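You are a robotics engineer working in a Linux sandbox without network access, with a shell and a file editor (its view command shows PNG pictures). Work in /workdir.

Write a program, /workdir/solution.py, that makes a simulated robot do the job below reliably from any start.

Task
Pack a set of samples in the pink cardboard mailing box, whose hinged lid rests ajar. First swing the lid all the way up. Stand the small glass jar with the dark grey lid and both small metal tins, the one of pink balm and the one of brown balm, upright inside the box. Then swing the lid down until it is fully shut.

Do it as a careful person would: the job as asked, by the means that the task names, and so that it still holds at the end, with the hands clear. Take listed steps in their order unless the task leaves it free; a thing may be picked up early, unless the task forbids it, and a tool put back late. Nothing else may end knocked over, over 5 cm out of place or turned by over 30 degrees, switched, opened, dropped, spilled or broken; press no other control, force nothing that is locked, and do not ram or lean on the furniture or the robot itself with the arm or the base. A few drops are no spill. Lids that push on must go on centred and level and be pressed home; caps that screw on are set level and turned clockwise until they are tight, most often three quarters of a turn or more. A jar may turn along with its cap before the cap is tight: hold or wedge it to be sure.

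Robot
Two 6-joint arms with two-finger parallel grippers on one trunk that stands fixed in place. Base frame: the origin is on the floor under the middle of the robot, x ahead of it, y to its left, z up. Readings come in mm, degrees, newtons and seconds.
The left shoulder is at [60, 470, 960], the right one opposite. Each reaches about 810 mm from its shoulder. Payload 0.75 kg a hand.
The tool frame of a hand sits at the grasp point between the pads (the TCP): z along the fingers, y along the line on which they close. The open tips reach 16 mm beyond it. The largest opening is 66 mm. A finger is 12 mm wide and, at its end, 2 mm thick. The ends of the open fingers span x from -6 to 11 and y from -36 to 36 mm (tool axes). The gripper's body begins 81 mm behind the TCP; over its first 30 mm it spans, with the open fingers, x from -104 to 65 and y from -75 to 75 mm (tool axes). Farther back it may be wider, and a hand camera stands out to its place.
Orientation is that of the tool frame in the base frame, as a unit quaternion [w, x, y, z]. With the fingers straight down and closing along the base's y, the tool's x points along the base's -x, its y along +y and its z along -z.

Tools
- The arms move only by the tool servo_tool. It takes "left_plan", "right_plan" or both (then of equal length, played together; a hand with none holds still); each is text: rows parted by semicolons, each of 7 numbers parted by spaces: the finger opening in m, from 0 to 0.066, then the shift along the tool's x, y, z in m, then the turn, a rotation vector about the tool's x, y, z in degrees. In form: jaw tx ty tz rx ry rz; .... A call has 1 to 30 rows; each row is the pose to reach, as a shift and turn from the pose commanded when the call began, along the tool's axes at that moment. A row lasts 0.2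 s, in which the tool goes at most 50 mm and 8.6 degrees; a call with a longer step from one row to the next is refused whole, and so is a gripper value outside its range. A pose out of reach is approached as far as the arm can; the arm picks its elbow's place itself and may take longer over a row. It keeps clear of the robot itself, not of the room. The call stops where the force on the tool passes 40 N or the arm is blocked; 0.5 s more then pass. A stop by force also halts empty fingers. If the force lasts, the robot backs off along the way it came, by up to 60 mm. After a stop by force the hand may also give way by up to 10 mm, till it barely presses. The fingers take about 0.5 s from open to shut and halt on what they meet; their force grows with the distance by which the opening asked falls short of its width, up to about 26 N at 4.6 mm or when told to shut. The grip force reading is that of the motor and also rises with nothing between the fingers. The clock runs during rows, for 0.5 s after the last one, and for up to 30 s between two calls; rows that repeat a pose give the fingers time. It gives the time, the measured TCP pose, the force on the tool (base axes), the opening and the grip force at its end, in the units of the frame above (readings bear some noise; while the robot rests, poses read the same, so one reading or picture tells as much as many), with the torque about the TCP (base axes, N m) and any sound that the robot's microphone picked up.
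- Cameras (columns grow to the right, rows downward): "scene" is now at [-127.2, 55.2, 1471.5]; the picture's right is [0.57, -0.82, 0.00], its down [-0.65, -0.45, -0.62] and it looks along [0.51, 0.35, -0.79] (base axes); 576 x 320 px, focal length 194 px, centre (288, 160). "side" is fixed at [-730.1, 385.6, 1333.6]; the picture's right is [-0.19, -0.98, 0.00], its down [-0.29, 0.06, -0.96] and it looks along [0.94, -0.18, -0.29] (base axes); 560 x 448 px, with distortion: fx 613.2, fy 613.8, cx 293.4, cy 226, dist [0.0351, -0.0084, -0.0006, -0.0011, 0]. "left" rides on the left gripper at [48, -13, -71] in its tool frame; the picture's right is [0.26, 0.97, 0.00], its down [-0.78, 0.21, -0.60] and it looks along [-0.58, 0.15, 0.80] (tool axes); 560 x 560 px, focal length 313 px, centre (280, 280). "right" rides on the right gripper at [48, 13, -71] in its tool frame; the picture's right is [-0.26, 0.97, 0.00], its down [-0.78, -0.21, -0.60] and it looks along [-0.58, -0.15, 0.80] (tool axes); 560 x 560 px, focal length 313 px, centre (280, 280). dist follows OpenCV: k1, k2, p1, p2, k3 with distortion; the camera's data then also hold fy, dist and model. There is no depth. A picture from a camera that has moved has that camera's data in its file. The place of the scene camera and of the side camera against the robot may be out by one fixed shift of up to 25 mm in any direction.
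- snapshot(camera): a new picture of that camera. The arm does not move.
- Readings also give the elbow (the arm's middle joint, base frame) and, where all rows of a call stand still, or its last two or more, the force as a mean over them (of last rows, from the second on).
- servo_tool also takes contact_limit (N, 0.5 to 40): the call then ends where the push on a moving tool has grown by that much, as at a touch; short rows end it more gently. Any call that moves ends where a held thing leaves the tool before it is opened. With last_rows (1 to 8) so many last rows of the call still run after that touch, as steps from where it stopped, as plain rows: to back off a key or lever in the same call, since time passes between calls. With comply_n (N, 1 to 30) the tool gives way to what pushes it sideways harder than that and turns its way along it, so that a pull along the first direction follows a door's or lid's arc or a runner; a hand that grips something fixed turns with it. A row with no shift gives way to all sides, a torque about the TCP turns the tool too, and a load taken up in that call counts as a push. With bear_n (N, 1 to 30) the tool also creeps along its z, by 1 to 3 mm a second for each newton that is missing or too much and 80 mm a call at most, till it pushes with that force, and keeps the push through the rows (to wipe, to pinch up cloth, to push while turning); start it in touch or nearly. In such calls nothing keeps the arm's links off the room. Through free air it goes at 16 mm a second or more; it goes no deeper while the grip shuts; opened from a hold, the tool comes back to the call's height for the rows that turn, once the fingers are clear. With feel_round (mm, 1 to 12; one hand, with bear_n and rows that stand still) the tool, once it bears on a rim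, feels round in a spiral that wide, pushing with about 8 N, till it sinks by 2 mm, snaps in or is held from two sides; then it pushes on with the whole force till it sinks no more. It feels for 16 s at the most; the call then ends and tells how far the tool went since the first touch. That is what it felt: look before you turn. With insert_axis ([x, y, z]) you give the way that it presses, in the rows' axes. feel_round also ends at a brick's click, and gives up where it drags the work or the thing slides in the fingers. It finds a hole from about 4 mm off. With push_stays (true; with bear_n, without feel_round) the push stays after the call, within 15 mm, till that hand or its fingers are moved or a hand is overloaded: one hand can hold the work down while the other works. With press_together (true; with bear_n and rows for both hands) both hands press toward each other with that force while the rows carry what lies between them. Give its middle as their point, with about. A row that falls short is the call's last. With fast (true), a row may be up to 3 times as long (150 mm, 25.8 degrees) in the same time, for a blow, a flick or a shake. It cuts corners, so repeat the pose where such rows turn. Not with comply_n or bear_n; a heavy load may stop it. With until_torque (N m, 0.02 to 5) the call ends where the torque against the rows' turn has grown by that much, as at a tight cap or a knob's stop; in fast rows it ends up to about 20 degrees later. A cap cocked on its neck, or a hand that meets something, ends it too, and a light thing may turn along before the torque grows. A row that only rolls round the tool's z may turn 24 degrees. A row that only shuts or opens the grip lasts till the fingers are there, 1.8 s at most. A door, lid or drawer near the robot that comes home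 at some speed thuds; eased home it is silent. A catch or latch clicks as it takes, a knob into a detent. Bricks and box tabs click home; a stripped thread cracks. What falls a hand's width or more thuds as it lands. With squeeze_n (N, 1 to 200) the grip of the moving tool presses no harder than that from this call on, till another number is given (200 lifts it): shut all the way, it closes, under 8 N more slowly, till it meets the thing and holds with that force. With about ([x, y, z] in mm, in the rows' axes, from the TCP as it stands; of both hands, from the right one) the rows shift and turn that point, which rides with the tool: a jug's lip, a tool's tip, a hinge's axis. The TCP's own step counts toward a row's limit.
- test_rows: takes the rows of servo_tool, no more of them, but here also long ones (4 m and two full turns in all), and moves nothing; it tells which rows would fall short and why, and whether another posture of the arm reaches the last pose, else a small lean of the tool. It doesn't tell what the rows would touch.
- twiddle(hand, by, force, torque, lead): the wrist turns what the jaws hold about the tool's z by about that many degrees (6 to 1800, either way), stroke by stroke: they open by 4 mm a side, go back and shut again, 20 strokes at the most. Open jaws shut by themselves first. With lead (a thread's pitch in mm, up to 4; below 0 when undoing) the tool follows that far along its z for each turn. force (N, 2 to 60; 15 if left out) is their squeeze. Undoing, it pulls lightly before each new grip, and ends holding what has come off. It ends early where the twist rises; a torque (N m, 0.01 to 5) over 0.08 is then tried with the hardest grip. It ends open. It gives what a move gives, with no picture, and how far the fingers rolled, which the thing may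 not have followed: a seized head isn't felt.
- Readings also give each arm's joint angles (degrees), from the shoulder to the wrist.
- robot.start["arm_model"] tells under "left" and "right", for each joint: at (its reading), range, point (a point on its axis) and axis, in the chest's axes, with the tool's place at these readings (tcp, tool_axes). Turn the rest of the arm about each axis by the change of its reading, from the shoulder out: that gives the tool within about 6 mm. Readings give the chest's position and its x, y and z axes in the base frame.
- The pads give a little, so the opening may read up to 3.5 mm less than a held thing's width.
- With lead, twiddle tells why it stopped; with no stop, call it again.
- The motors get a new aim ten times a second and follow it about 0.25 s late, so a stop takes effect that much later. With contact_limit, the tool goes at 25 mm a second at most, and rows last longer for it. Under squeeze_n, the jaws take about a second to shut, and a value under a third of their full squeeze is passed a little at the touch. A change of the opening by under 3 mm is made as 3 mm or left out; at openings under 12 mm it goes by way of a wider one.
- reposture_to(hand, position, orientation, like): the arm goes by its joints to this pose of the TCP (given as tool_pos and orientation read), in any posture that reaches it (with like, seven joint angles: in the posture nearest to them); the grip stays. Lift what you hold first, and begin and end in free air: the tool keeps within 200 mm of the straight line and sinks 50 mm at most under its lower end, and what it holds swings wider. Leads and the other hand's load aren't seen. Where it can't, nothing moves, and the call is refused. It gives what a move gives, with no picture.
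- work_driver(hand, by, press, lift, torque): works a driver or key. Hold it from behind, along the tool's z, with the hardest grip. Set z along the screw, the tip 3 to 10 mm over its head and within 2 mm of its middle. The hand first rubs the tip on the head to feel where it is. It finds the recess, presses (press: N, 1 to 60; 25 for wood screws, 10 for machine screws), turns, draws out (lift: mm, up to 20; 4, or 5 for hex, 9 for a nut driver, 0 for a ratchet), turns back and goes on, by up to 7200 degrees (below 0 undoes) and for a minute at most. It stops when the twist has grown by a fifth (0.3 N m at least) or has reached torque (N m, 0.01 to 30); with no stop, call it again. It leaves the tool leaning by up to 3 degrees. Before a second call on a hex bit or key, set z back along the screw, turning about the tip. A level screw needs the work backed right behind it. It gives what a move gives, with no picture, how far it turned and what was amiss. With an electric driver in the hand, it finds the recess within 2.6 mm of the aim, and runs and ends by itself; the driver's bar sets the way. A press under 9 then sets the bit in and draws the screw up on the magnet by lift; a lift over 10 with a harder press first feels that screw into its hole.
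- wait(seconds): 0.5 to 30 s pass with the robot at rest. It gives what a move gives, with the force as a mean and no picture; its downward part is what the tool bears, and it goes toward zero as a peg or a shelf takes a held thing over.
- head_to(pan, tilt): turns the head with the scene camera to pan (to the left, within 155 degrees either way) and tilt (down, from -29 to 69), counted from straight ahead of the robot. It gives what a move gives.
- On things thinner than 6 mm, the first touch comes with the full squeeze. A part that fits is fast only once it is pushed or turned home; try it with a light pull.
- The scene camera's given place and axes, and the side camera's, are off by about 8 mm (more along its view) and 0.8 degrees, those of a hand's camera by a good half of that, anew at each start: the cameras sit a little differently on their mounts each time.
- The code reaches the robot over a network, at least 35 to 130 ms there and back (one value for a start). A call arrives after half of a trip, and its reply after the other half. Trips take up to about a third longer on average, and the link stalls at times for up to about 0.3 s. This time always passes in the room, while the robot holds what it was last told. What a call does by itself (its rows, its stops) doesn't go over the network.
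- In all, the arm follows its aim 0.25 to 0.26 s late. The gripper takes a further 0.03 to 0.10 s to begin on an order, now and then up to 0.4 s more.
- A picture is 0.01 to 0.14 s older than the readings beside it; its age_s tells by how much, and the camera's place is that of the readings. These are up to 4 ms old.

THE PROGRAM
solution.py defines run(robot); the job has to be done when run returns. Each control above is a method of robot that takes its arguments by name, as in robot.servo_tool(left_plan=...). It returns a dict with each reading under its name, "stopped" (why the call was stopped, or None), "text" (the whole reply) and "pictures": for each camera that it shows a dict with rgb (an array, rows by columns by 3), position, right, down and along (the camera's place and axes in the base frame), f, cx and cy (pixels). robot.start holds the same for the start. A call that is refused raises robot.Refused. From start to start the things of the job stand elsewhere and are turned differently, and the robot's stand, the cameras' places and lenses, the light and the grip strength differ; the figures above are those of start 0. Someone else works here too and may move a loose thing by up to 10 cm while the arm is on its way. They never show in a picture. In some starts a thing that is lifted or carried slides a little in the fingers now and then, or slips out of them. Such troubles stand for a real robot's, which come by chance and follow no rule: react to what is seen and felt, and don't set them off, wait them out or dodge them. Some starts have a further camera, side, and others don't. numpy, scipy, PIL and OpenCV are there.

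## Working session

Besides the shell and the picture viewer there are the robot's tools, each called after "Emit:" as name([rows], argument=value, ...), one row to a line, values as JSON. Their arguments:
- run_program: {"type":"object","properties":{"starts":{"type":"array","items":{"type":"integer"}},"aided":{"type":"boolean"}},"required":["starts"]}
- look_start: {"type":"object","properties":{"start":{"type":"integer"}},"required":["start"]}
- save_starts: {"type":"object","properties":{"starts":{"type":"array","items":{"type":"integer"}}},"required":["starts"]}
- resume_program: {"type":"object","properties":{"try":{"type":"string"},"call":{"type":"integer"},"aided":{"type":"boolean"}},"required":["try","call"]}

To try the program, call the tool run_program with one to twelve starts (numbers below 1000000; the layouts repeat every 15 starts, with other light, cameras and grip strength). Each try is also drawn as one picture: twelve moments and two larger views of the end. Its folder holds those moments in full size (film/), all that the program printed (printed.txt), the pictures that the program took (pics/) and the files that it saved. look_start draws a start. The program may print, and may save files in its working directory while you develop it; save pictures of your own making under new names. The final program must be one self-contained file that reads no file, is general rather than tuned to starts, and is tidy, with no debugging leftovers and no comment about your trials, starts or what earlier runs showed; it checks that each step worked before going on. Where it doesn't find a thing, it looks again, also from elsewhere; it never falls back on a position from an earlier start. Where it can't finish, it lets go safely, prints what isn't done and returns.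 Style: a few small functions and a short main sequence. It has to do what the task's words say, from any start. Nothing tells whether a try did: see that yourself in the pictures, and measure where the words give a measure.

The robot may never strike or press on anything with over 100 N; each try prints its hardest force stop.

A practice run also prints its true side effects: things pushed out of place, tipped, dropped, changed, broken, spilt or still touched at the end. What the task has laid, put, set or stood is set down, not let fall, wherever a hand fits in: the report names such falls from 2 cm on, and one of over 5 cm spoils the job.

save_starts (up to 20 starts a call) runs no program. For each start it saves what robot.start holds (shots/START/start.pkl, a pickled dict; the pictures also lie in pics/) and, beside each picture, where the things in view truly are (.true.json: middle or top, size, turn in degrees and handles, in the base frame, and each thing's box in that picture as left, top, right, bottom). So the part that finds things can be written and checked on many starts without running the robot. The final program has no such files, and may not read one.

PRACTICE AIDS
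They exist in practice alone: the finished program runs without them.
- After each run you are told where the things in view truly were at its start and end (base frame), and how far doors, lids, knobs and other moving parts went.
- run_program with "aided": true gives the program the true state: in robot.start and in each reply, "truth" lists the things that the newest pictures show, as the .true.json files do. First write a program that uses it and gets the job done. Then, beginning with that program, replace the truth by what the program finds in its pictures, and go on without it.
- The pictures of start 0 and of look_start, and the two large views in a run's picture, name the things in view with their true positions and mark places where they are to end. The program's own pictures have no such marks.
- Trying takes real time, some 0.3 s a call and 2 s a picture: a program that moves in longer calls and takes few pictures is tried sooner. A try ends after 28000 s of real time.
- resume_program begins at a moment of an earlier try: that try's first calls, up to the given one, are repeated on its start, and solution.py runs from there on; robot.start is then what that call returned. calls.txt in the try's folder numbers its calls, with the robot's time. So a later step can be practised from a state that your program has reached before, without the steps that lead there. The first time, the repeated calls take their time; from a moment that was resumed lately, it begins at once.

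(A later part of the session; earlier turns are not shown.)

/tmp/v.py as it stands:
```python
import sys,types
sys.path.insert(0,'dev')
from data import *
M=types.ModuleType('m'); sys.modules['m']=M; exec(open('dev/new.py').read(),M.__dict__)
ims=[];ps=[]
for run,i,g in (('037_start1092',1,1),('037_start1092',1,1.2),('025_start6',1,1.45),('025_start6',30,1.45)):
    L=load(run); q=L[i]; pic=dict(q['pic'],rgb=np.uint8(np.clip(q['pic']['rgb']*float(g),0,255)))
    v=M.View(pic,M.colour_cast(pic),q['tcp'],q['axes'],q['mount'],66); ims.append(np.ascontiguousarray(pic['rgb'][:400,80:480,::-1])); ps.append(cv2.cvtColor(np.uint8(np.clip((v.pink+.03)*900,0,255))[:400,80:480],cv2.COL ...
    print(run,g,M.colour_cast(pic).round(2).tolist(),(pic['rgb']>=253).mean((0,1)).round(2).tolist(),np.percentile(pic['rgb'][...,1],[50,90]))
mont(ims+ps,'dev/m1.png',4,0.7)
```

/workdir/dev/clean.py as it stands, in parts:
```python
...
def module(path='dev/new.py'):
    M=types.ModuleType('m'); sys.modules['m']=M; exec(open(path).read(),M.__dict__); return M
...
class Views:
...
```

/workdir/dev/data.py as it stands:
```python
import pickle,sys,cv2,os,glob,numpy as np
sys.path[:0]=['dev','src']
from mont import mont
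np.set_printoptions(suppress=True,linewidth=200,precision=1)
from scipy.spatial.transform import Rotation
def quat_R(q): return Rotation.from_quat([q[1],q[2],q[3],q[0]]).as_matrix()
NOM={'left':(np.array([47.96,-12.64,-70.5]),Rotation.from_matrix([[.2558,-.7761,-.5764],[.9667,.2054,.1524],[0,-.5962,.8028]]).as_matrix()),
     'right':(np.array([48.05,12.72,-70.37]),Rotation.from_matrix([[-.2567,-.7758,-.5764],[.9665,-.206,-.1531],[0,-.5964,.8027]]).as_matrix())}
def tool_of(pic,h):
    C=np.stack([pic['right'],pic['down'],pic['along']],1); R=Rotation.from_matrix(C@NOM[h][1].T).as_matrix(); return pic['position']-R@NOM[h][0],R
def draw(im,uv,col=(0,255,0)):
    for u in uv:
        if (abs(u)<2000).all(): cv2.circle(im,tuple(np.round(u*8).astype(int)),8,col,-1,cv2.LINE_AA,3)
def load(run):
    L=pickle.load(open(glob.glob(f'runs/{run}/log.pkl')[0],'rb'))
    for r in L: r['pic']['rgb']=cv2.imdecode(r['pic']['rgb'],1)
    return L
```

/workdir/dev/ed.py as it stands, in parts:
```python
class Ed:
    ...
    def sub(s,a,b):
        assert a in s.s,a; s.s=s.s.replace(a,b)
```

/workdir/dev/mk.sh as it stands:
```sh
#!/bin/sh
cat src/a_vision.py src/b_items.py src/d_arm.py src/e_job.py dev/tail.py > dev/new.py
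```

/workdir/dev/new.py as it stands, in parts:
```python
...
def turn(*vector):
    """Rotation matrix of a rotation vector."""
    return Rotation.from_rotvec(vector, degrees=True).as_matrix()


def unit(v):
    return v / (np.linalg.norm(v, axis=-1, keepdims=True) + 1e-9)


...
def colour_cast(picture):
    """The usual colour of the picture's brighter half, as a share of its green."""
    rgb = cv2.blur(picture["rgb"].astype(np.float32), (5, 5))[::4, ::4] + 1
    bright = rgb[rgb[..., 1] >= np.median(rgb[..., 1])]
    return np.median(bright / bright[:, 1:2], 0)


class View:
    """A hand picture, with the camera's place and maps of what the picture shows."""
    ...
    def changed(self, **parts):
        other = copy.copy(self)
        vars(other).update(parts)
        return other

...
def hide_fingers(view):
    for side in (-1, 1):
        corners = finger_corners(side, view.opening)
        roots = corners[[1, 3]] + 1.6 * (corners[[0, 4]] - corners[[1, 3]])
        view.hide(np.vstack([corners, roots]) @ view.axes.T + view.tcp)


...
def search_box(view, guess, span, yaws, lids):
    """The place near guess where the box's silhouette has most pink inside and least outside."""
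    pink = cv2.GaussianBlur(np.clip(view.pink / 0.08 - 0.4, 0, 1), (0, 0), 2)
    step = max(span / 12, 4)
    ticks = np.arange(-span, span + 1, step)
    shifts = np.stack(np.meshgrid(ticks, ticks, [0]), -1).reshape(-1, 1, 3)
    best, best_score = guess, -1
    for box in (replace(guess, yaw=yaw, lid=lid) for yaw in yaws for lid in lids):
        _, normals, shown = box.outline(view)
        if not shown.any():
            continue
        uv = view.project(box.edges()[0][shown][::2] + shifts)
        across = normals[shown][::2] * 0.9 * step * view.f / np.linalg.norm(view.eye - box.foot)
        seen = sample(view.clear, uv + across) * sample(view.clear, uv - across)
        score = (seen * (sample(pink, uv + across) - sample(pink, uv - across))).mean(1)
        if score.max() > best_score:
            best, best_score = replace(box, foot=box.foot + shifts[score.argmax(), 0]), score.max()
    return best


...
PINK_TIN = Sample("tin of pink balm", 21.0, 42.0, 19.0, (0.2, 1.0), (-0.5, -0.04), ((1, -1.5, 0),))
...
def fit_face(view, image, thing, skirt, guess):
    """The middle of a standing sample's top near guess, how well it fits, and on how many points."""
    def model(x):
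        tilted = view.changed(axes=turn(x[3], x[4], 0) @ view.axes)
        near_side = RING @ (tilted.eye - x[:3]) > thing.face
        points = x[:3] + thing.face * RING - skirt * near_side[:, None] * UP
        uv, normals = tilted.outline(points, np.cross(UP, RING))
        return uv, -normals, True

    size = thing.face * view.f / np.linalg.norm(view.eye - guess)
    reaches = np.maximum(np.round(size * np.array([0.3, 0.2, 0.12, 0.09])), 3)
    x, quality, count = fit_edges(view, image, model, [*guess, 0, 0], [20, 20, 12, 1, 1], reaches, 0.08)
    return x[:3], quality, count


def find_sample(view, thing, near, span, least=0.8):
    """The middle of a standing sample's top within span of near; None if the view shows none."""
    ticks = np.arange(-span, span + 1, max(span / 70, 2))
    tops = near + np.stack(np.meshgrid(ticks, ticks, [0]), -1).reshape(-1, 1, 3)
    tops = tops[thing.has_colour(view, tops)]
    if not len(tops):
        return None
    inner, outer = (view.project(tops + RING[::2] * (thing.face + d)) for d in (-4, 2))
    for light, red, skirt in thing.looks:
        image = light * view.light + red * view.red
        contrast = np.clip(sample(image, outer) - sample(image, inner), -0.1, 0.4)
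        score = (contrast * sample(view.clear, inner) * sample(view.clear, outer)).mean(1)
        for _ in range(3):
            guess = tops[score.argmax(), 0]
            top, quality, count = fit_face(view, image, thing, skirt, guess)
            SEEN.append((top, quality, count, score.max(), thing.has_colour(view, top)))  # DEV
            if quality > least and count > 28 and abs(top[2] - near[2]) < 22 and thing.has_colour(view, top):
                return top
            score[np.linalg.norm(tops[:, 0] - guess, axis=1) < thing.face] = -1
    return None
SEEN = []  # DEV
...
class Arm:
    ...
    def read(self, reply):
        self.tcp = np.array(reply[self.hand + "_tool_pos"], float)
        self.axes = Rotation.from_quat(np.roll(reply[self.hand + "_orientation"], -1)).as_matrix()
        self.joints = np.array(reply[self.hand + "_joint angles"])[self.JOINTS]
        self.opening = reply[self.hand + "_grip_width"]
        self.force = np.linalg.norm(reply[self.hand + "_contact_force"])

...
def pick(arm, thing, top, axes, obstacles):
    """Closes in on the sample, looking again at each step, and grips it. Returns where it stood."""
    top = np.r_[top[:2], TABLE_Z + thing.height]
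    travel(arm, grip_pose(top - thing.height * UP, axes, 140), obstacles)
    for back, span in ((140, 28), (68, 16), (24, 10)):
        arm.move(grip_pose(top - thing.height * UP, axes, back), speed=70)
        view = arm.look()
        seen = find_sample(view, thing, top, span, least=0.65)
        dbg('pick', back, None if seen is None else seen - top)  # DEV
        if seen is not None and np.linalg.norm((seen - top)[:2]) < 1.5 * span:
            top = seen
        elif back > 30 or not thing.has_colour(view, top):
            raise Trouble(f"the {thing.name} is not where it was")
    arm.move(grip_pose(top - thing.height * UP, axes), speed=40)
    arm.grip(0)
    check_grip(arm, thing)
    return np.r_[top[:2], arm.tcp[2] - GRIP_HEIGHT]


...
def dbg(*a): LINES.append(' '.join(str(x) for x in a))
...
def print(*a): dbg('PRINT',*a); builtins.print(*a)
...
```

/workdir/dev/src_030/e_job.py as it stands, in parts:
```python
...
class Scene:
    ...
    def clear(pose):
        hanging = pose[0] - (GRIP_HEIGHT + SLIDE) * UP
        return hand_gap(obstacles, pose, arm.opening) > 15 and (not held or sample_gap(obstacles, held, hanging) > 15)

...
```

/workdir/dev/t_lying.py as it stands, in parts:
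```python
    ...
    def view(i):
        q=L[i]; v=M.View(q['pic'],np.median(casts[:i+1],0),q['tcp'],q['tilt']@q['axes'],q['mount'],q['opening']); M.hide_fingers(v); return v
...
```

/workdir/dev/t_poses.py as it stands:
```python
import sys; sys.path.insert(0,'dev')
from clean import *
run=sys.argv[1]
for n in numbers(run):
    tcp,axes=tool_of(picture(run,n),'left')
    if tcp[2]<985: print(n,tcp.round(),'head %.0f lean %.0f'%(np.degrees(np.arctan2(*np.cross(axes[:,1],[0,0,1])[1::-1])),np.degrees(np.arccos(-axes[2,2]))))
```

View /tmp/m.png

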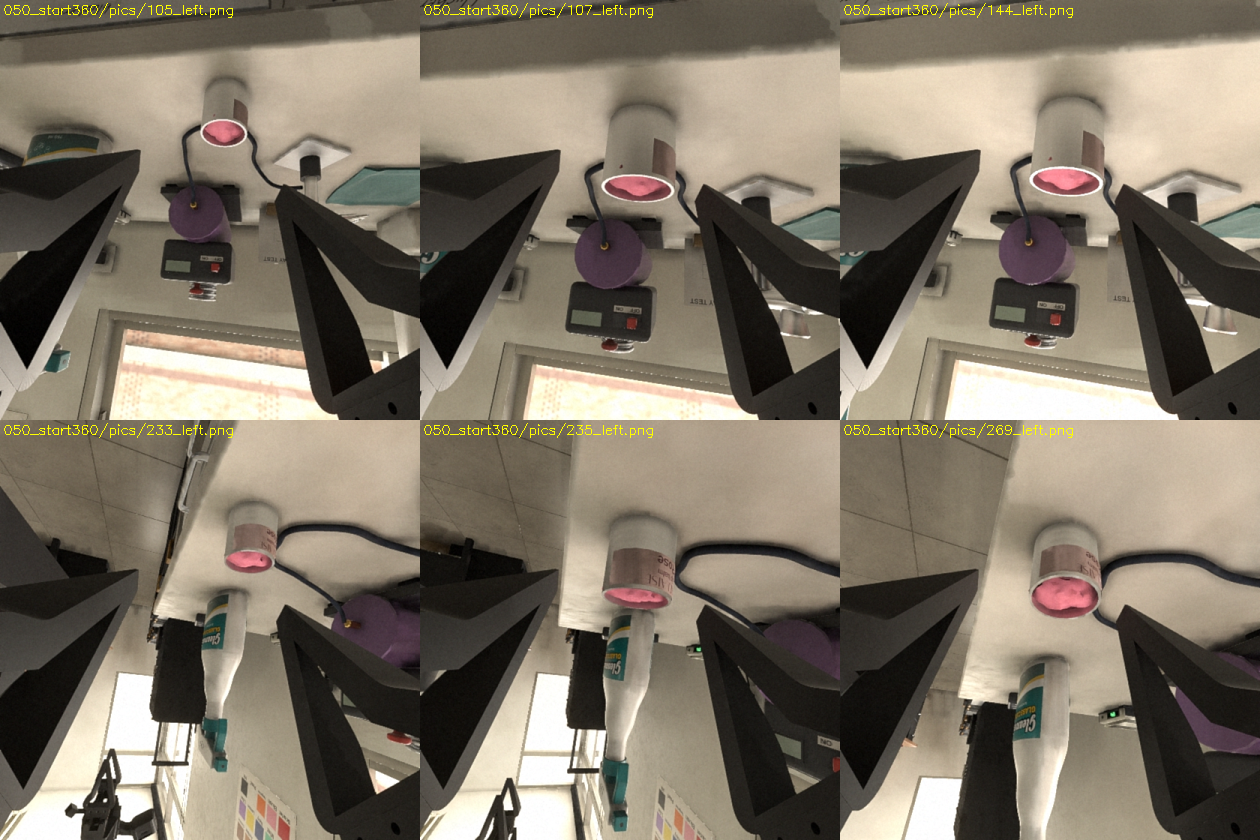

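```bash
cd /workdir && cat > dev/t_360.py <<'E'
import sys; sys.path.insert(0,'dev')
from clean import *
M=module(*sys.argv[1:2]); V=Views(M,'050_start360')
np.set_printoptions(precision=1,suppress=True)
rng=np.random.default_rng(0)
for a in (105,142,233,267):
    v1,v2=V(a),V(a+2); bad=[0,0,0]; why=[]; got=[]
    for k in range(30):
        tilt=M.turn(*rng.normal(0,2,3)); top=np.array([368,-82,792.])+np.r_[rng.normal(0,6,2),0]
        for i,(v,span) in enumerate(((v1,28),(v2,16))):
            M.SEEN.clear(); s=M.find_sample(v.changed(axes=tilt@v.axes),M.PINK_TIN,top,span,least=0.65)
            if s is None or np.linalg.norm((s-top)[:2])>1.5*span:
                bad[i]+=1; why.append((i,top.round(),[((t-top).round(),round(q,2),bool(h)) for t,q,c,sc,h in M.SEEN])); break
            top=s
        else: got.append(top)
    print(a,bad,np.mean(got,0),np.std(got,0))
    for w in why[:4]: print('   ',w)
E
python dev/t_360.py 2>&1 | sed 's/np.float64//g; s/array//g' | cut -c1-250
```

```text
105 [6, 6, 0] [367.6 -76.3 787.4] [1.3 1.2 1.3]
    (1, ([363., -75., 775.]), [(([10., -1.,  7.]), (0.35), True), (([-12.,  -9.,  14.]), (0.4), True), (([-12.,  -9.,  14.]), (0.4), True)])
    (0, ([370., -77., 792.]), [(([ -8.,  -5., -17.]), (0.65), True), (([-24., -13.,  -1.]), (0.21), True), (([-24., -13.,  -1.]), (0.21), True)])
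    (0, ([373., -80., 792.]), [(([-12.,   1., -16.]), (0.58), True), (([-22.,  -4., -10.]), (0.42), True), (([-22.,  -4., -10.]), (0.42), True)])
    (0, ([379., -74., 792.]), [(([-16.,  -0., -18.]), (0.65), True), (([-29.,  -6.,  -5.]), (0.23), True), (([-29.,  -6.,  -5.]), (0.23), True)])
142 [1, 5, 0] [366.9 -76.6 787.8] [0.8 1.5 0.9]
    (1, ([365., -85., 780.]), [(([7., 6., 4.]), (0.5), True), (([  5., -12.,   3.]), (0.29), True), (([  5., -12.,   3.]), (0.29), True)])
    (1, ([368., -82., 786.]), [(([-0.,  5.,  1.]), (0.58), True), (([-12.,  -8.,   6.]), (0.42), True), (([-12.,  -8.,   6.]), (0.42), True)])
    (1, ([365., -85., 780.]), [(([4., 5., 5.]), (0.46), True), (([-6., -8.,  7.]), (0.33), True), (([-6., -8.,  7.]), (0.33), True)])
    (0, ([371., -83., 792.]), [(([-12.,   1., -21.]), (0.58), True), (([-11.,   1., -22.]), (0.54), True), (([-11.,   1., -22.]), (0.54), True)])
233 [0, 4, 0] [380.6 -71.  795.2] [1.3 0.7 0.9]
    (1, ([379., -90., 788.]), [(([ 1., 12.,  6.]), (0.46), True), (([  7., -23.,  -0.]), (0.6), True), (([  7., -27.,  -1.]), (0.6), True)])
    (1, ([385., -92., 786.]), [(([ 0., 10.,  6.]), (0.46), True), (([-10.,  25.,  10.]), (0.67), True)])
    (1, ([376., -76., 790.]), [(([3., 1., 3.]), (0.58), True), (([  8., -32.,  -5.]), (0.71), True)])
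    (1, ([385., -86., 790.]), [(([-2.,  7.,  4.]), (0.48), True), (([  4., -20.,  -0.]), (0.65), True), (([  6., -28.,  -2.]), (0.65), True)])
267 [0, 2, 0] [370.2 -78.  797.5] [0.8 0.8 1.5]
    (1, ([369., -88., 804.]), [(([-0., 11., -2.]), (0.6), True), (([  9., -14., -13.]), (0.58), True), (([  9., -14., -13.]), (0.58), True)])
    (1, ([364., -84., 796.]), [(([ 6.,  4., -0.]), (0.65), True), (([ 12., -17., -12.]), (0.56), True), (([ 13., -22., -15.]), (0.56), True)])
```

```bash
cd /workdir && cat dev/t_rob.py; cat dev/R.txt; cat dev/tail.py; ls runs | wc -l; grep -l 'pick' runs/*/dbg.txt | wc -l; grep -h '^plan' runs/*/dbg.txt | grep -o 'lean [0-9]*' | sort | uniq -c
```

```text
"""t_rob.py MODULE PERT[,PERT] RUN...: replays the vision steps of logged runs on altered pictures"""
import sys,re,types,time,builtins
sys.path.insert(0,'dev')
from data import *
cv2.setNumThreads(1)
M=types.ModuleType('m'); sys.modules['m']=M; exec(open(sys.argv[1]).read(),M.__dict__)
RNG=np.random.default_rng(0)
P=dict(none={},cyan=dict(g=(.72,1,1.16)),warm=dict(g=(1.25,1,.8)),green=dict(g=(.8,1,.8)),mag=dict(g=(1.2,1,1.3)),dark=dict(g=.55),bright=dict(g=1.45),b15=dict(g=1.15),b30=dict(g=1.3),b70=dict(g=1.7),wb=dict(g=(1.12*1.4,1.4,.9*1.4)),cb=dict(g=(.85*1.4,1.4,1.1*1.4)),blur=dict(b=1.3),grain=dict(n=5),dull=dict(s=.75),vivid=dict(s=1.3))
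def alter(rgb,g=1,b=0,n=0,s=1):
    x=rgb.astype(np.float32)*np.float32(g); m=x.mean(2,keepdims=True); x=m+s*(x-m)
    if b: x=cv2.GaussianBlur(x,(0,0),b)
    if n: x=x+n*RNG.standard_normal(x.shape)
    return np.uint8(np.clip(x+.5,0,255))
num=lambda s:[float(x) for x in re.findall(r'-?\d+\.?\d*',s)]
def check(run,pert):
    L=load(run); L=[dict(q,pic=dict(q['pic'],rgb=alter(q['pic']['rgb'],**P[pert]))) for q in L]
    casts=[M.colour_cast(q['pic']) for q in L] if hasattr(M,'colour_cast') else None
    def view(i):
        q=L[i]; c=[np.median([casts[j] for j in range(i+1) if L[j]['hand']==q['hand']],0)] if casts else []
        v=M.View(q['pic'],*c,q['tcp'],q['tilt']@q['axes'],q['mount'],q['opening']); M.hide_fingers(v); return v
    out=dict(box=[],re=[],pick=[],packed=[],survey=[],mount=[]); bad=[]; thing=None; box=None; looks=[]
    v=view(5); back=np.mean([view(j).light for j in range(8) if L[j]['opening']>65 and L[j]['hand']=='left'][:6],0)
    mt,q=M.fit_mount(v.changed(light=back,mount=NOM['left'],clear=v.clear*0+1)); out['mount'].append((np.linalg.norm(mt[0]-L[8]['mount'][0]),q))
    for line in open(f'runs/{run}/dbg.txt'):
        w=line.split()
        if len(w)==3 and w[1]=='look': i=int(w[2]); looks.append(i)
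        elif w[0]=='box':
            x=num(line); ref=M.Box(np.array(x[:3]),x[3],x[4]); looks=[]
            if x[5]<=.7: continue
            guess=box and M.replace(box,lid=0 if x[4]<15 else 130)
            guess=guess or M.rough_box(view(0),M.Box(np.r_[L[0]['tcp'][:2],750],0.,0.))
            if box is None and np.linalg.norm(guess.foot-ref.foot)>45: bad.append(f'rough{np.linalg.norm(guess.foot-ref.foot):.0f}')
            box=ref; ov=view(i); ov=ov.changed(axes=M.turn(*x[7:10])@ov.axes); full=len(out['box'])<2 or x[4]<15
            if full:
                M.LINES.clear(); f=M.locate_box(view(i),guess); q=num(M.LINES[-1])[5]
                out['box'].append((np.linalg.norm(f[0].foot-ref.foot) if f else 99,q))
                if not f or abs(f[0].lid-ref.lid)>2: bad.append(f'box{i}:q{q}'+(f':lid{f[0].lid-ref.lid:.1f}' if f else ''))
        elif w[0]=='packed':
            n=line.count('array'); t={k:p for k,p in M.spot_samples([ov],box.foot[2]+3).items() if box.holds(p)}
            out['packed'].append((abs(len(t)-n)*99,1))
            if len(t)!=n: bad.append(f'packed{i}:{len(t)}of{n}')
        elif w[0]=='survey' and len(out['survey'])<1:
            V=[view(j) for j in looks]; looks=[]; pts,tilt=M.find_clutter(V); t=M.spot_samples([v.changed(axes=tilt@v.axes) for v in V],box.foot[2])
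            ref={k:np.array(num(p)) for k,p in re.findall(r"'([^']*)': array\(\[([^]]*)\]",line)}; t={k.name[-10:]:p for k,p in t.items()}
            for k in ref:
                e=np.linalg.norm(t[k]-ref[k]) if k in t else 99; out['survey'].append((e,len(pts)/num(line.split('}')[1])[0]))
                if e>10: bad.append(f'survey:{k.strip()[:5]}{e:.0f}')
        elif w[0]=='plan': thing=next(t for t in M.SAMPLES if t.name in line)
        elif w[0]=='pick' and 'None' not in line:
            b=int(w[1]); q=L[i]; top=q['tcp']+q['axes']@(M.PAD_MIDDLE+[0,0,b]); top[2]=750+thing.height; v=view(i); span={140:28,68:16,24:10}[b]
            s=M.find_sample(v,thing,top,span,least=.65)
            if pert=='none' and (run,i) not in REF: REF[run,i]=s
            r=REF.get((run,i)); e=99 if s is None else np.linalg.norm((s-(top+num(line)[1:4] if r is None else r))[:2]); out['pick'].append((e,M.SEEN[-1][1] if s is not None else 0))
            if e>4: bad.append(f'pick{i}:{thing.name[:12][-5:]}@{b}:{e:.0f}')
        elif w[0]=='recheck' and num(line)[4]>=.64:
            q=L[i]; v=view(i); x=num(line)
            if q['opening']<60:
                held=q['tcp']+q['axes']@M.PAD_MIDDLE+M.RING*(thing.radius+2)-M.GRIP_HEIGHT*M.UP; v.hide(np.vstack([held-M.SLIDE*M.UP,held+thing.height*M.UP])); a=(v,box,24,1)
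            else: a=(v.changed(axes=q['axes']),box,48,3)
            M.LINES.clear()
            try: s=M.recheck_box(*a)
            except M.Trouble: s=None
            qq=num(M.LINES[-1])[4]
            if pert=='none' and (run,i) not in REF: REF[run,i]=s and s.foot
            r=REF.get((run,i)); e=np.linalg.norm(s.foot-(box.point(x[:3]) if r is None else r)) if s else 99; out['re'].append((e,qq))
            if e>6: bad.append(f're{i}:{e:.0f}:q{qq}')
    return out,bad
REF=pickle.load(open('dev/ref.pkl','rb')) if os.path.exists('dev/ref.pkl') else {}
for pert in sys.argv[2].split(','):
    t0=time.time(); A={}; B=[]
    for run in sys.argv[3:]:
        o,b=check(run,pert); B+=[run.split('start')[1]+'('+' '.join(b)+')'] if b else []
        for k in o: A.setdefault(k,[]).extend(o[k])
    print(pert,'%.0fs'%(time.time()-t0),'|'.join('%s n%d miss%d e%.1f q%.2f/%.2f'%(k,len(v),sum(x[0]>98 for x in v),max([x[0] for x in v if x[0]<98]+[0]),np.median([x[1] for x in v]),min(x[1] for x in v)) for k,v in A.items() if v)); print('    ',*B,flush=True)
    if pert=='none' and os.environ.get('SAVE'): pickle.dump(REF,open('dev/ref.pkl','wb'))
016_start111 016_start112 017_start122 017_start124 018_start218 018_start223 018_start232 025_start6 027_start302 027_start304 027_start305 028_start228


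# ---- DEV TAIL
import pickle, time
np.set_printoptions(suppress=True, linewidth=200, precision=1)
LOG=[]; TRUE={}; LINES=[]
def dbg(*a): LINES.append(' '.join(str(x) for x in a))
class Spy:
    def __init__(s,r): s.r=r; s.start=r.start; s.Refused=r.Refused; s.n=0; s.last={}; s.seen={}; s.note(r.start)
    def note(s,rep):
        for t in rep.get('truth',[]):
            n=t['name']
            if n=='balm tin':
                c=np.array(t['centre']); old=[k for k in TRUE if k.startswith('tin')]; both=[u for u in rep['truth'] if u['name']==n]
                if len(both)==2: n='tin%d'%both.index(t)
                else: n=min(old,key=lambda k:np.linalg.norm(TRUE[k][0]-c)) if len(old)==2 else None
                if n and len(both)<2 and np.linalg.norm(TRUE[n][0]-c)>60: n='one'
                if n is None: continue
            elif n=='pink mailer lid': TRUE['lid']=t['now']; continue
            elif n=='lid' or 'centre' not in t or sum(u['name']==n for u in rep['truth'])>1: continue
            v=(np.array(t['centre']),t.get('yaw'),t.get('tilt') or 0)
            if n not in TRUE or np.abs(TRUE[n][0]-v[0]).max()>1.5 or abs(TRUE[n][2]-v[2])>3: dbg('      TRUE',n,*v); TRUE[n]=v
    def __getattr__(s,name):
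        def call(**k):
            rep=getattr(s.r,name)(**k); s.n+=1; s.note(rep)
            if rep['stopped'] or 'heard' in rep['text']: dbg('   !! call',s.n,name,rep['stopped'],[l for l in rep['text'].split('\n') if 'heard' in l])
            if 'out of reach' in rep['text']: dbg('   !! call',s.n,[l[50:] for l in rep['text'].split('\n') if 'out of reach' in l])
            s.last=rep; return rep
        return call
_move,_look=Arm.move,Arm.look
def move(s,*p,**k):
    try: _move(s,*p,**k)
    finally: dbg('   #%d %s to'%(s.robot.n,s.hand[0]),p[-1][0],'h%.0f'%heading_of(np.cross(p[-1][1][:,1],UP)),'err',s.tcp-p[-1][0],'%.1f'%angle_between(s.axes,p[-1][1]),'w',s.opening,'F%.0f'%np.linalg.norm(s.robot.last.get(s.hand+'_contact_force',0)),'lid',TRUE.get('lid'))
def look(s):
    v=_look(s); rep=s.robot.last; pic=dict(rep['pictures'][s.hand]); pic['rgb']=cv2.imencode('.png',pic['rgb'])[1]
    LOG.append(dict(n=s.robot.n,hand=s.hand,pic=pic,tcp=s.tcp,axes=s.axes,tilt=s.tilt,mount=s.mount,opening=s.opening,truth=rep.get('truth'),true=dict(TRUE))); dbg('   #%d look %d'%(s.robot.n,len(LOG)-1)); return v
Arm.move,Arm.look=move,look
_run=run
import builtins
def print(*a): dbg('PRINT',*a); builtins.print(*a)
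def run(robot):
    try: _run(Spy(robot))
    finally:
        pickle.dump(LOG,open('log.pkl','wb')); open('dbg.txt','w').write('\n'.join(LINES)+'\n')
145
76
    194 lean 0
     56 lean 15
     14 lean 25
     24 lean 35
      2 lean 45
      1 lean 55
     36 lean 8
```

```bash
cd /workdir && cat > dev/t_close.py <<'E'
"""t_close.py MODULE [n]: close views of the picks with disturbed guesses: misses and wrong fits by lean"""
import sys,re,time; sys.path.insert(0,'dev')
from clean import *
M=module(sys.argv[1]); reps=int(sys.argv[2]) if len(sys.argv)>2 else 3
num=lambda s:[float(x) for x in re.findall(r'-?\d+\.?\d*',s)]
if not os.path.exists('dev/close.pkl'):
    out=[]
    for d in sorted(glob.glob('runs/0[1-4]*/dbg.txt')):
        run=d.split('/')[1]
        if not 14<=int(run[:3])<=38: continue
        try: L=load(run)
        except Exception as e: continue
        if not L or 'tilt' not in L[0]: continue
        casts=None
        for line in open(d):
            w=line.split()
            if len(w)==3 and w[1]=='look': i=int(w[2])
            elif w and w[0]=='plan': name=next(t.name for t in M.SAMPLES if t.name in line)
            elif w and w[0]=='pick' and 'None' not in line:
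                q=L[i]; lean=np.degrees(np.arccos(-q['axes'][2,2]))
                if lean<20 and np.random.rand()>.12: continue
                casts=casts or [M.colour_cast(p['pic']) for p in L]
                cast=np.median([casts[j] for j in range(i+1) if L[j]['hand']==q['hand']],0)
                thing=next(t for t in M.SAMPLES if t.name==name); b=int(w[1])
                v=M.View(q['pic'],cast,q['tcp'],q['tilt']@q['axes'],q['mount'],q['opening']); M.hide_fingers(v)
                top=q['tcp']+q['axes']@(M.PAD_MIDDLE+[0,0,b]); top[2]+=thing.height-22; top+=num(line)[1:4]
                s=M.find_sample(v,thing,top,8,least=.75)
                if s is None: continue
                s=M.fit_face(v,thing.looks[0][0]*v.light+thing.looks[0][1]*v.red,thing,thing.looks[0][2],s)[0] if thing!=M.JAR else s
                out.append(dict(run=run,i=i,b=b,lean=lean,name=name,ref=s,args=(dict(q['pic'],rgb=cv2.imencode('.png',q['pic']['rgb'])[1]),cast,q['tcp'],q['tilt']@q['axes'],q['mount'],q['opening'])))
    V=Views(M,'050_start360')
    for n,b,ref in ((105,140,(366,-78.6,780.6)),(107,68,(367.7,-76.8,786.8)),(142,140,(366.8,-78.6,780.4)),(144,68,(367.7,-76.8,786.8)),(233,140,(381.1,-69.9,794.9)),(235,68,(380.4,-71,795.2))):
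        v=V(n); out.append(dict(run='360',i=n,b=b,lean=np.degrees(np.arccos(-v.axes[2,2])),name=M.PINK_TIN.name,ref=np.array(ref),args=(dict(V.pics[n],rgb=cv2.imencode('.png',V.pics[n]['rgb'])[1]),np.median(V.casts,0),v.tcp,v.axes,v.mount,66)))
    pickle.dump(out,open('dev/close.pkl','wb'))
D=pickle.load(open('dev/close.pkl','rb')); rng=np.random.default_rng(1); R={}; t0=time.time(); worst=[]
for d in D:
    v=M.View(dict(d['args'][0],rgb=cv2.imdecode(d['args'][0]['rgb'],1)),*d['args'][1:]); M.hide_fingers(v)
    thing=next(t for t in M.SAMPLES if t.name==d['name']); span={140:28,68:16,24:10}[d['b']]
    for k in range(reps):
        top=d['ref']+rng.normal(0,1,3)*{140:(6,6,7),68:(3,3,4),24:(2,2,3)}[d['b']]
        s=M.close_look(v,thing,top,span) if hasattr(M,'close_look') else M.find_sample(v,thing,top,span,least=.65)
        e=None if s is None or np.linalg.norm((s-top)[:2])>=1.5*span else np.linalg.norm((s-d['ref'])[:2])
        R.setdefault((min(round(d['lean']/10+.01)*10,40) if d['lean']>20 else 0,d['b']),[]).append(e)
        if e is not None and e>4: worst.append('%s:%d:%s@%d:%.0f'%(d['run'],d['i'],d['name'][-7:],d['b'],e))
print('%.0fs'%(time.time()-t0))
for k in sorted(R): e=[x for x in R[k] if x is not None]; print(k,'n',len(R[k]),'miss',len(R[k])-len(e),'wrong',sum(x>4 for x in e),'med %.1f'%np.median(e))
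print(*worst[:14])
E
time python dev/t_close.py dev/new.py 4
```

```text
6s
(0, 24) n 96 miss 0 wrong 0 med 0.0
(0, 68) n 112 miss 0 wrong 0 med 0.0
(0, 140) n 112 miss 1 wrong 0 med 0.0
(20, 24) n 12 miss 0 wrong 0 med 0.0
(20, 68) n 8 miss 0 wrong 0 med 0.0
(20, 140) n 28 miss 0 wrong 0 med 0.1
(30, 24) n 80 miss 0 wrong 0 med 0.0
(30, 68) n 56 miss 0 wrong 0 med 0.0
(30, 140) n 48 miss 0 wrong 0 med 0.1
(40, 24) n 48 miss 4 wrong 1 med 0.0
(40, 68) n 84 miss 1 wrong 0 med 0.0
(40, 140) n 60 miss 1 wrong 0 med 0.2
024_start228:46:nk balm@24:12/workdir/dev/t_close.py:20: RuntimeWarning: invalid value encountered in arccos
  q=L[i]; lean=np.degrees(np.arccos(-q['axes'][2,2]))

real	0m44.585s
user	0m40.085s
sys	0m1.850s
```

```bash
cd /workdir && cp dev/new.py dev/old_v4.py && python - <<'E'
import sys; sys.path.insert(0,'dev')
from ed import Ed
with Ed('src/b_items.py') as e:
    e.sub('def find_sample(view, thing, near, span, least=0.8):','def find_sample(view, thing, near, span, least=0.8, rises=(0,)):')
    e.sub('np.meshgrid(ticks, ticks, [0]), -1).reshape(-1, 1, 3)\n    tops = tops[','np.meshgrid(ticks, ticks, rises), -1).reshape(-1, 1, 3)\n    tops = tops[')
with Ed('src/e_job.py') as e:
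    e.sub('find_sample(view, thing, top, span, least=0.65)','find_sample(view, thing, top, span, 0.65, range(-12, 13, 3))')
E
grep -n 'range(-12, 13, 3)' src/e_job.py; sh dev/mk.sh; echo 'def close_look(v,thing,top,span): return find_sample(v,thing,top,span,.65,range(-12,13,3))' >> dev/new.py
sed -i 's/{140:(6,6,7),68:(3,3,4),24:(2,2,3)}/{140:(8,8,9),68:(5,5,7),24:(3,3,4)}/' dev/t_close.py
sed -i 's/s=M.find_sample(v.changed(axes=tilt@v.axes),M.PINK_TIN,top,span,least=0.65)/s=(M.close_look if hasattr(M,"close_look") else lambda *a:M.find_sample(*a,.65))(v.changed(axes=tilt@v.axes),M.PINK_TIN,top,span)/' dev/t_360.py
(python dev/t_close.py dev/old_v4.py 6 > /tmp/a.txt 2>&1 &  python dev/t_close.py dev/new.py 6 > /tmp/b.txt 2>&1; wait); paste /tmp/a.txt /tmp/b.txt; python dev/t_360.py 2>&1 | sed 's/np.float64//g; s/array//g' | cut -c1-200
```

```text
258:        seen = find_sample(view, thing, top, span, 0.65, range(-12, 13, 3))
8s	14s
(0, 24) n 144 miss 0 wrong 0 med 0.0	(0, 24) n 144 miss 0 wrong 0 med 0.0
(0, 68) n 168 miss 0 wrong 0 med 0.0	(0, 68) n 168 miss 0 wrong 0 med 0.0
(0, 140) n 168 miss 3 wrong 0 med 0.0	(0, 140) n 168 miss 3 wrong 0 med 0.0
(20, 24) n 18 miss 0 wrong 0 med 0.0	(20, 24) n 18 miss 0 wrong 0 med 0.0
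(20, 68) n 12 miss 0 wrong 0 med 0.0	(20, 68) n 12 miss 0 wrong 0 med 0.0
(20, 140) n 42 miss 2 wrong 0 med 0.1	(20, 140) n 42 miss 2 wrong 0 med 0.1
(30, 24) n 120 miss 4 wrong 0 med 0.0	(30, 24) n 120 miss 0 wrong 0 med 0.0
(30, 68) n 84 miss 3 wrong 1 med 0.0	(30, 68) n 84 miss 0 wrong 0 med 0.0
(30, 140) n 72 miss 0 wrong 0 med 0.1	(30, 140) n 72 miss 0 wrong 0 med 0.2
(40, 24) n 72 miss 9 wrong 4 med 0.0	(40, 24) n 72 miss 0 wrong 5 med 0.0
(40, 68) n 126 miss 6 wrong 0 med 0.1	(40, 68) n 126 miss 1 wrong 0 med 0.0
(40, 140) n 90 miss 1 wrong 2 med 0.2	(40, 140) n 90 miss 1 wrong 0 med 0.2
018_start213:30:nk balm@140:9 024_start228:44:nk balm@140:8 024_start228:46:nk balm@24:11 024_start228:46:nk balm@24:13 024_start228:46:nk balm@24:11 024_start3:32:nk balm@24:13 038_start108:31:nk balm@68:5	024_start228:46:nk balm@24:11 024_start228:46:nk balm@24:5 024_start228:46:nk balm@24:6 024_start228:46:nk balm@24:5 024_start228:46:nk balm@24:9
105 [2, 4, 0] [367.8 -76.1 787.1] [1.5 1.2 1.6]
    (1, ([364., -83., 772.]), [(([ 7.,  4., 10.]), (0.54), True), (([-31.,  11.,  25.]), (0.4), True), (([-12.,  -4.,  16.]), (0.33), True)])
    (0, ([373., -80., 792.]), [(([ -9.,   0., -19.]), (0.6), True), (([-13.,   1., -15.]), (0.56), True), (([-12.,  -9., -16.]), (0.17), True)])
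    (1, ([365., -74., 772.]), [(([ 8., -0., 10.]), (0.52), True), (([ 43.,  16., -15.]), (0.29), True), (([-19.,  -8.,  21.]), (0.4), True)])
    (1, ([364., -76., 772.]), [(([ 9.,  1., 10.]), (0.46), True), (([-27.,   6.,  24.]), (0.33), True), (([-13.,  -8.,  18.]), (0.4), True)])
142 [1, 2, 0] [366.9 -76.7 787.7] [1.1 1.5 1.2]
    (1, ([369., -85., 776.]), [(([2., 6., 8.]), (0.5), True), (([5., 6., 6.]), (0.29), True), (([-9., -7., 12.]), (0.33), True)])
    (1, ([370., -82., 785.]), [(([-3.,  5.,  3.]), (0.54), True), (([-2.,  5.,  2.]), (0.58), True), (([15., 13., -8.]), (0.35), True)])
    (0, ([371., -83., 792.]), [(([ -9.,   1., -24.]), (0.6), True), (([-22.,  -9., -11.]), (0.1), True), (([-22.,  -9., -11.]), (0.1), True)])
233 [3, 0, 0] [380.5 -70.9 795.2] [1.3 0.8 0.9]
    (0, ([363., -73., 792.]), [(([13., -4.,  3.]), (0.52), True), (([15., -8., -0.]), (0.6), True), (([ 16., -12.,  -2.]), (0.58), True)])
    (0, ([366., -87., 792.]), [(([14., 12.,  2.]), (0.52), True), (([16.,  7., -2.]), (0.58), True), (([18., -1., -5.]), (0.65), True)])
    (0, ([366., -69., 792.]), [(([14., -3.,  5.]), (0.6), True), (([15., -6.,  2.]), (0.65), True), (([17., -9.,  0.]), (0.6), True)])
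267 [0, 1, 0] [370.2 -78.  797.5] [0.8 0.8 1.5]
    (1, ([368., -87., 806.]), [(([ 0., 10., -3.]), (0.6), True), (([ 1.,  9., -4.]), (0.58), True), (([ 7., 24., -4.]), (0.24), False)])
```

```bash
cd /workdir && for v in A B C; do cp dev/new.py /tmp/v$v.py; done
python - <<'E'
import re
old="size = thing.face * view.f / np.linalg.norm(view.eye - guess)"
for v,new in dict(A=old+" * unit(view.eye - guess)[2] ** 0.5",B=old+" * unit(view.eye - guess)[2]",C=old+" * min(1.5 * unit(view.eye - guess)[2], 1)").items():
    s=open(f'/tmp/v{v}.py').read(); assert old in s; open(f'/tmp/v{v}.py','w').write(s.replace(old,new))
E
for v in A B C; do python dev/t_close.py /tmp/v$v.py 6 > /tmp/$v.txt 2>&1; python dev/t_360.py /tmp/v$v.py | grep -v '^  ' | cut -c1-16 >> /tmp/$v.txt; done; paste /tmp/A.txt /tmp/B.txt /tmp/C.txt | sed 's/med [0-9.]*//g' | cut -c1-400
```

```text
14s	13s	14s
(0, 24) n 144 miss 0 wrong 0 	(0, 24) n 144 miss 0 wrong 0 	(0, 24) n 144 miss 0 wrong 0 
(0, 68) n 168 miss 0 wrong 0 	(0, 68) n 168 miss 0 wrong 0 	(0, 68) n 168 miss 0 wrong 0 
(0, 140) n 168 miss 2 wrong 0 	(0, 140) n 168 miss 2 wrong 0 	(0, 140) n 168 miss 3 wrong 0 
(20, 24) n 18 miss 0 wrong 0 	(20, 24) n 18 miss 0 wrong 0 	(20, 24) n 18 miss 0 wrong 0 
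(20, 68) n 12 miss 0 wrong 0 	(20, 68) n 12 miss 0 wrong 0 	(20, 68) n 12 miss 0 wrong 0 
(20, 140) n 42 miss 2 wrong 0 	(20, 140) n 42 miss 2 wrong 0 	(20, 140) n 42 miss 2 wrong 0 
(30, 24) n 120 miss 2 wrong 0 	(30, 24) n 120 miss 1 wrong 9 	(30, 24) n 120 miss 1 wrong 6 
(30, 68) n 84 miss 0 wrong 0 	(30, 68) n 84 miss 0 wrong 0 	(30, 68) n 84 miss 0 wrong 0 
(30, 140) n 72 miss 0 wrong 0 	(30, 140) n 72 miss 0 wrong 0 	(30, 140) n 72 miss 0 wrong 0 
(40, 24) n 72 miss 5 wrong 5 	(40, 24) n 72 miss 2 wrong 17 	(40, 24) n 72 miss 3 wrong 11 
(40, 68) n 126 miss 1 wrong 0 	(40, 68) n 126 miss 1 wrong 0 	(40, 68) n 126 miss 1 wrong 0 
(40, 140) n 90 miss 1 wrong 0 	(40, 140) n 90 miss 2 wrong 0 	(40, 140) n 90 miss 1 wrong 0 
024_start228:46:nk balm@24:12 024_start228:46:nk balm@24:11 024_start228:46:nk balm@24:12 024_start228:46:nk balm@24:11 024_start228:46:nk balm@24:11	018_start213:32:nk balm@24:7 018_start213:32:nk balm@24:6 018_start213:32:nk balm@24:6 018_start213:32:nk balm@24:7 018_start213:32:nk balm@24:6 018_start228:32:nk balm@24:6 018_start228:32:nk balm@24:6 018_start228:32:nk balm@24:6 024_start228:46:nk
105 [3, 15, 0] [	105 [2, 13, 0] [	105 [2, 17, 0] [
142 [1, 9, 0] [3	142 [1, 8, 0] [3	142 [1, 7, 0] [3
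233 [3, 3, 0] [3	233 [3, 1, 0] [3	233 [3, 0, 0] [3
267 [0, 7, 0] [3	267 [0, 6, 0] [3	267 [0, 4, 0] [3
```

```bash
cd /workdir && for v in A B C; do cp dev/new.py /tmp/v$v.py; done
python - <<'E'
old="size * np.array([0.3, 0.2, 0.12, 0.09])"
old2="            guess = tops[score.argmax(), 0]\n"
mean="            about = np.linalg.norm(tops[:, 0] - tops[score.argmax(), 0], axis=1) < thing.face\n            guess = tops[about & (score >= score.max() - 0.02), 0].mean(0)\n"
for v,subs in dict(A=[(old,"size * np.array([0.3, 0.25, 0.2, 0.16, 0.12, 0.09])")],B=[(old2,mean)],C=[(old,"size * np.array([0.3, 0.25, 0.2, 0.16, 0.12, 0.09])"),(old2,mean)]).items():
    s=open(f'/tmp/v{v}.py').read()
    for a,b in subs: assert a in s; s=s.replace(a,b)
    open(f'/tmp/v{v}.py','w').write(s)
E
for v in A B C; do python dev/t_close.py /tmp/v$v.py 6 | cut -c1-120 > /tmp/$v.txt 2>&1; python dev/t_360.py /tmp/v$v.py | grep -v '^  ' | cut -c1-16 >> /tmp/$v.txt; done; paste /tmp/A.txt /tmp/B.txt /tmp/C.txt | sed 's/med [0-9.]*//g' | cut -c1-400
```

```text
16s	14s	15s
(0, 24) n 144 miss 0 wrong 0 	(0, 24) n 144 miss 0 wrong 0 	(0, 24) n 144 miss 0 wrong 0 
(0, 68) n 168 miss 0 wrong 0 	(0, 68) n 168 miss 0 wrong 0 	(0, 68) n 168 miss 0 wrong 0 
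(0, 140) n 168 miss 3 wrong 0 	(0, 140) n 168 miss 3 wrong 0 	(0, 140) n 168 miss 3 wrong 0 
(20, 24) n 18 miss 0 wrong 0 	(20, 24) n 18 miss 0 wrong 0 	(20, 24) n 18 miss 0 wrong 0 
(20, 68) n 12 miss 0 wrong 0 	(20, 68) n 12 miss 0 wrong 0 	(20, 68) n 12 miss 0 wrong 0 
(20, 140) n 42 miss 2 wrong 0 	(20, 140) n 42 miss 2 wrong 0 	(20, 140) n 42 miss 2 wrong 0 
(30, 24) n 120 miss 0 wrong 0 	(30, 24) n 120 miss 0 wrong 0 	(30, 24) n 120 miss 0 wrong 0 
(30, 68) n 84 miss 0 wrong 0 	(30, 68) n 84 miss 0 wrong 0 	(30, 68) n 84 miss 0 wrong 0 
(30, 140) n 72 miss 0 wrong 0 	(30, 140) n 72 miss 0 wrong 0 	(30, 140) n 72 miss 0 wrong 0 
(40, 24) n 72 miss 1 wrong 4 	(40, 24) n 72 miss 0 wrong 4 	(40, 24) n 72 miss 2 wrong 3 
(40, 68) n 126 miss 1 wrong 0 	(40, 68) n 126 miss 0 wrong 0 	(40, 68) n 126 miss 0 wrong 0 
(40, 140) n 90 miss 1 wrong 0 	(40, 140) n 90 miss 1 wrong 0 	(40, 140) n 90 miss 1 wrong 0 
024_start228:46:nk balm@24:12 024_start228:46:nk balm@24:11 024_start228:46:nk balm@24:6 024_start228:46:nk balm@24:7	024_start228:46:nk balm@24:5 024_start228:46:nk balm@24:6 024_start228:46:nk balm@24:5 024_start228:46:nk balm@24:8	024_start228:46:nk balm@24:11 024_start228:46:nk balm@24:6 024_start228:46:nk balm@24:7
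105 [2, 4, 0] [3	105 [1, 5, 0] [3	105 [2, 4, 0] [3
142 [1, 2, 0] [3	142 [1, 2, 0] [3	142 [1, 2, 0] [3
233 [3, 0, 0] [3	233 [3, 0, 0] [3	233 [3, 0, 0] [3
267 [0, 1, 0] [3	267 [0, 1, 0] [3	267 [0, 1, 0] [3
```

```bash
cd /workdir && for v in A B C; do cp dev/new.py /tmp/v$v.py; done
python - <<'E'
old="[20, 20, 12, 1, 1]"
for v,subs in dict(A=[(old,"[20, 20, 12, 1.5, 1.5]")],B=[(old,"[20, 20, 12, 2, 2]")],C=[(old,"[20, 20, 12, 3, 3]")]).items():
    s=open(f'/tmp/v{v}.py').read()
    for a,b in subs: assert a in s; s=s.replace(a,b)
    open(f'/tmp/v{v}.py','w').write(s)
E
for v in A B C; do python dev/t_close.py /tmp/v$v.py 6 | cut -c1-120 > /tmp/$v.txt 2>&1; python dev/t_360.py /tmp/v$v.py | grep -v '^  ' | cut -c1-56 >> /tmp/$v.txt; done; paste /tmp/A.txt /tmp/B.txt /tmp/C.txt | cut -c1-400
```

```text
13s	14s	13s
(0, 24) n 144 miss 0 wrong 0 med 0.1	(0, 24) n 144 miss 0 wrong 0 med 0.1	(0, 24) n 144 miss 0 wrong 0 med 0.1
(0, 68) n 168 miss 0 wrong 0 med 0.4	(0, 68) n 168 miss 0 wrong 0 med 0.7	(0, 68) n 168 miss 0 wrong 0 med 1.2
(0, 140) n 168 miss 3 wrong 0 med 0.3	(0, 140) n 168 miss 3 wrong 0 med 0.8	(0, 140) n 168 miss 3 wrong 12 med 1.6
(20, 24) n 18 miss 0 wrong 0 med 0.2	(20, 24) n 18 miss 0 wrong 0 med 0.3	(20, 24) n 18 miss 0 wrong 0 med 0.4
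(20, 68) n 12 miss 0 wrong 0 med 0.3	(20, 68) n 12 miss 0 wrong 0 med 0.5	(20, 68) n 12 miss 0 wrong 0 med 0.6
(20, 140) n 42 miss 2 wrong 0 med 1.0	(20, 140) n 42 miss 2 wrong 0 med 1.8	(20, 140) n 42 miss 2 wrong 4 med 2.8
(30, 24) n 120 miss 0 wrong 0 med 0.1	(30, 24) n 120 miss 0 wrong 0 med 0.2	(30, 24) n 120 miss 0 wrong 0 med 0.2
(30, 68) n 84 miss 0 wrong 0 med 0.4	(30, 68) n 84 miss 0 wrong 0 med 0.5	(30, 68) n 84 miss 0 wrong 0 med 0.7
(30, 140) n 72 miss 0 wrong 0 med 1.1	(30, 140) n 72 miss 0 wrong 0 med 2.0	(30, 140) n 72 miss 0 wrong 12 med 2.9
(40, 24) n 72 miss 1 wrong 4 med 0.3	(40, 24) n 72 miss 1 wrong 2 med 0.4	(40, 24) n 72 miss 3 wrong 0 med 0.4
(40, 68) n 126 miss 1 wrong 0 med 0.5	(40, 68) n 126 miss 2 wrong 0 med 0.7	(40, 68) n 126 miss 2 wrong 0 med 0.9
(40, 140) n 90 miss 1 wrong 0 med 1.1	(40, 140) n 90 miss 1 wrong 0 med 1.6	(40, 140) n 90 miss 1 wrong 11 med 2.2
024_start228:46:nk balm@24:14 024_start228:46:nk balm@24:12 024_start228:46:nk balm@24:8 024_start228:46:nk balm@24:9	018_start228:32:nk balm@24:12 024_start228:46:nk balm@24:13	016_start120:30:nk balm@140:5 016_start120:30:nk balm@140:5 016_start120:30:nk balm@140:5 016_start120:30:nk balm@140:5 
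105 [1, 0, 0] [366.6 -75.5 788.4] [0.7 1.1 0.7]	105 [0, 0, 0] [366.3 -75.3 788.8] [0.3 1.1 0.3]	105 [15, 0, 0] [365.8 -75.6 789.2] [0.1 1.1 0.1]
142 [1, 0, 0] [366.2 -76.3 788.7] [0.4 1.3 0.4]	142 [0, 0, 0] [366.  -76.2 788.9] [0.3 1.3 0.3]	142 [5, 0, 0] [365.8 -75.9 789.1] [0.1 1.3 0.1]
233 [0, 0, 0] [380.8 -70.8 795.2] [1.2 0.5 0.4]	233 [0, 0, 0] [380.9 -70.7 795.1] [1.1 0.5 0.3]	233 [0, 0, 0] [381.  -70.7 795. ] [1.1 0.5 0.2]
267 [0, 0, 0] [370.8 -77.7 797.2] [0.6 0.5 0.8]	267 [0, 0, 0] [371.  -77.6 797. ] [0.6 0.5 0.5]	267 [0, 0, 0] [371.2 -77.6 796.9] [0.6 0.5 0.2]
```

```bash
cd /workdir && sed -i 's/\[20, 20, 12, 1, 1\]/[20, 20, 12, 1.5, 1.5]/' src/b_items.py && sh dev/mk.sh && sed -i 's/s=M.find_sample(v,thing,top,span,least=.65)$/s=M.find_sample(v,thing,top,span,.65,*([range(-12,13,3)] if M.find_sample.__code__.co_argcount>5 else []))/' dev/t_rob.py && (python dev/t_rob.py dev/old_v4.py none,bright $(cat dev/R.txt) > /tmp/a.txt 2>&1 & python dev/t_rob.py dev/new.py none,bright $(cat dev/R.txt) > /tmp/b.txt 2>&1; wait); cat /tmp/a.txt /tmp/b.txt | cut -c1-420; python dev/t_poses.py 050_start363
```

```text
none 92s box n36 miss0 e3.0 q0.97/0.86|re n48 miss0 e7.2 q0.95/0.75|pick n159 miss0 e0.1 q1.00/0.85|packed n69 miss0 e0.0 q1.00/1.00|survey n36 miss0 e0.7 q1.00/1.00|mount n12 miss0 e9.1 q1.00/0.80
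     111(re18:7:q0.96)
bright 93s box n36 miss0 e8.0 q0.94/0.71|re n48 miss0 e8.3 q0.95/0.75|pick n159 miss1 e3.1 q1.00/0.00|packed n69 miss0 e0.0 q1.00/1.00|survey n36 miss0 e2.7 q0.97/0.84|mount n12 miss0 e9.1 q1.00/0.81
     124(box57:q0.88:lid3.5) 6(re61:8:q0.99) 302(pick27:pink @140:99)
none 93s box n36 miss0 e3.0 q0.97/0.86|re n48 miss0 e7.2 q0.95/0.75|pick n159 miss0 e4.1 q1.00/0.83|packed n69 miss0 e0.0 q1.00/1.00|survey n36 miss0 e3.1 q1.00/1.00|mount n12 miss0 e9.1 q1.00/0.80
     111(re18:7:q0.96) 305(pick16:s jar@68:4)
bright 93s box n36 miss0 e8.0 q0.94/0.71|re n48 miss0 e8.3 q0.95/0.75|pick n159 miss0 e4.8 q1.00/0.75|packed n69 miss0 e0.0 q1.00/1.00|survey n36 miss0 e5.2 q0.97/0.84|mount n12 miss0 e9.1 q1.00/0.81
     124(box57:q0.88:lid3.5) 6(re61:8:q0.99) 305(pick16:s jar@68:5)
15 [214. 329. 892.] head 10 lean 47
54 [322. 123. 911.] head -87 lean 0
56 [321. 116. 839.] head -86 lean 0
59 [315. 114. 794.] head -87 lean 0
65 [347. 385. 882.] head -87 lean 1
112 [327. -45. 871.] head -86 lean 45
115 [ 295. -114.  814.] head -86 lean 44
117 [ 293. -146.  785.] head -86 lean 45
172 [306. -66. 886.] head -71 lean 35
174 [ 296. -124.  826.] head -71 lean 35
176 [ 297. -143.  786.] head -71 lean 34
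223 [317. 123. 913.] head -86 lean 0
225 [313. 120. 839.] head -86 lean 0
227 [311. 118. 797.] head -86 lean 0
233 [342. 383. 882.] head -87 lean 1
276 [314. 194. 910.] head -87 lean 0
278 [320. 185. 842.] head -86 lean 1
310 [377. 158. 905.] head 94 lean 16
312 [378. 159. 843.] head 94 lean 15
314 [372. 169. 800.] head 94 lean 15
322 [340. 405. 878.] head -86 lean 15
```

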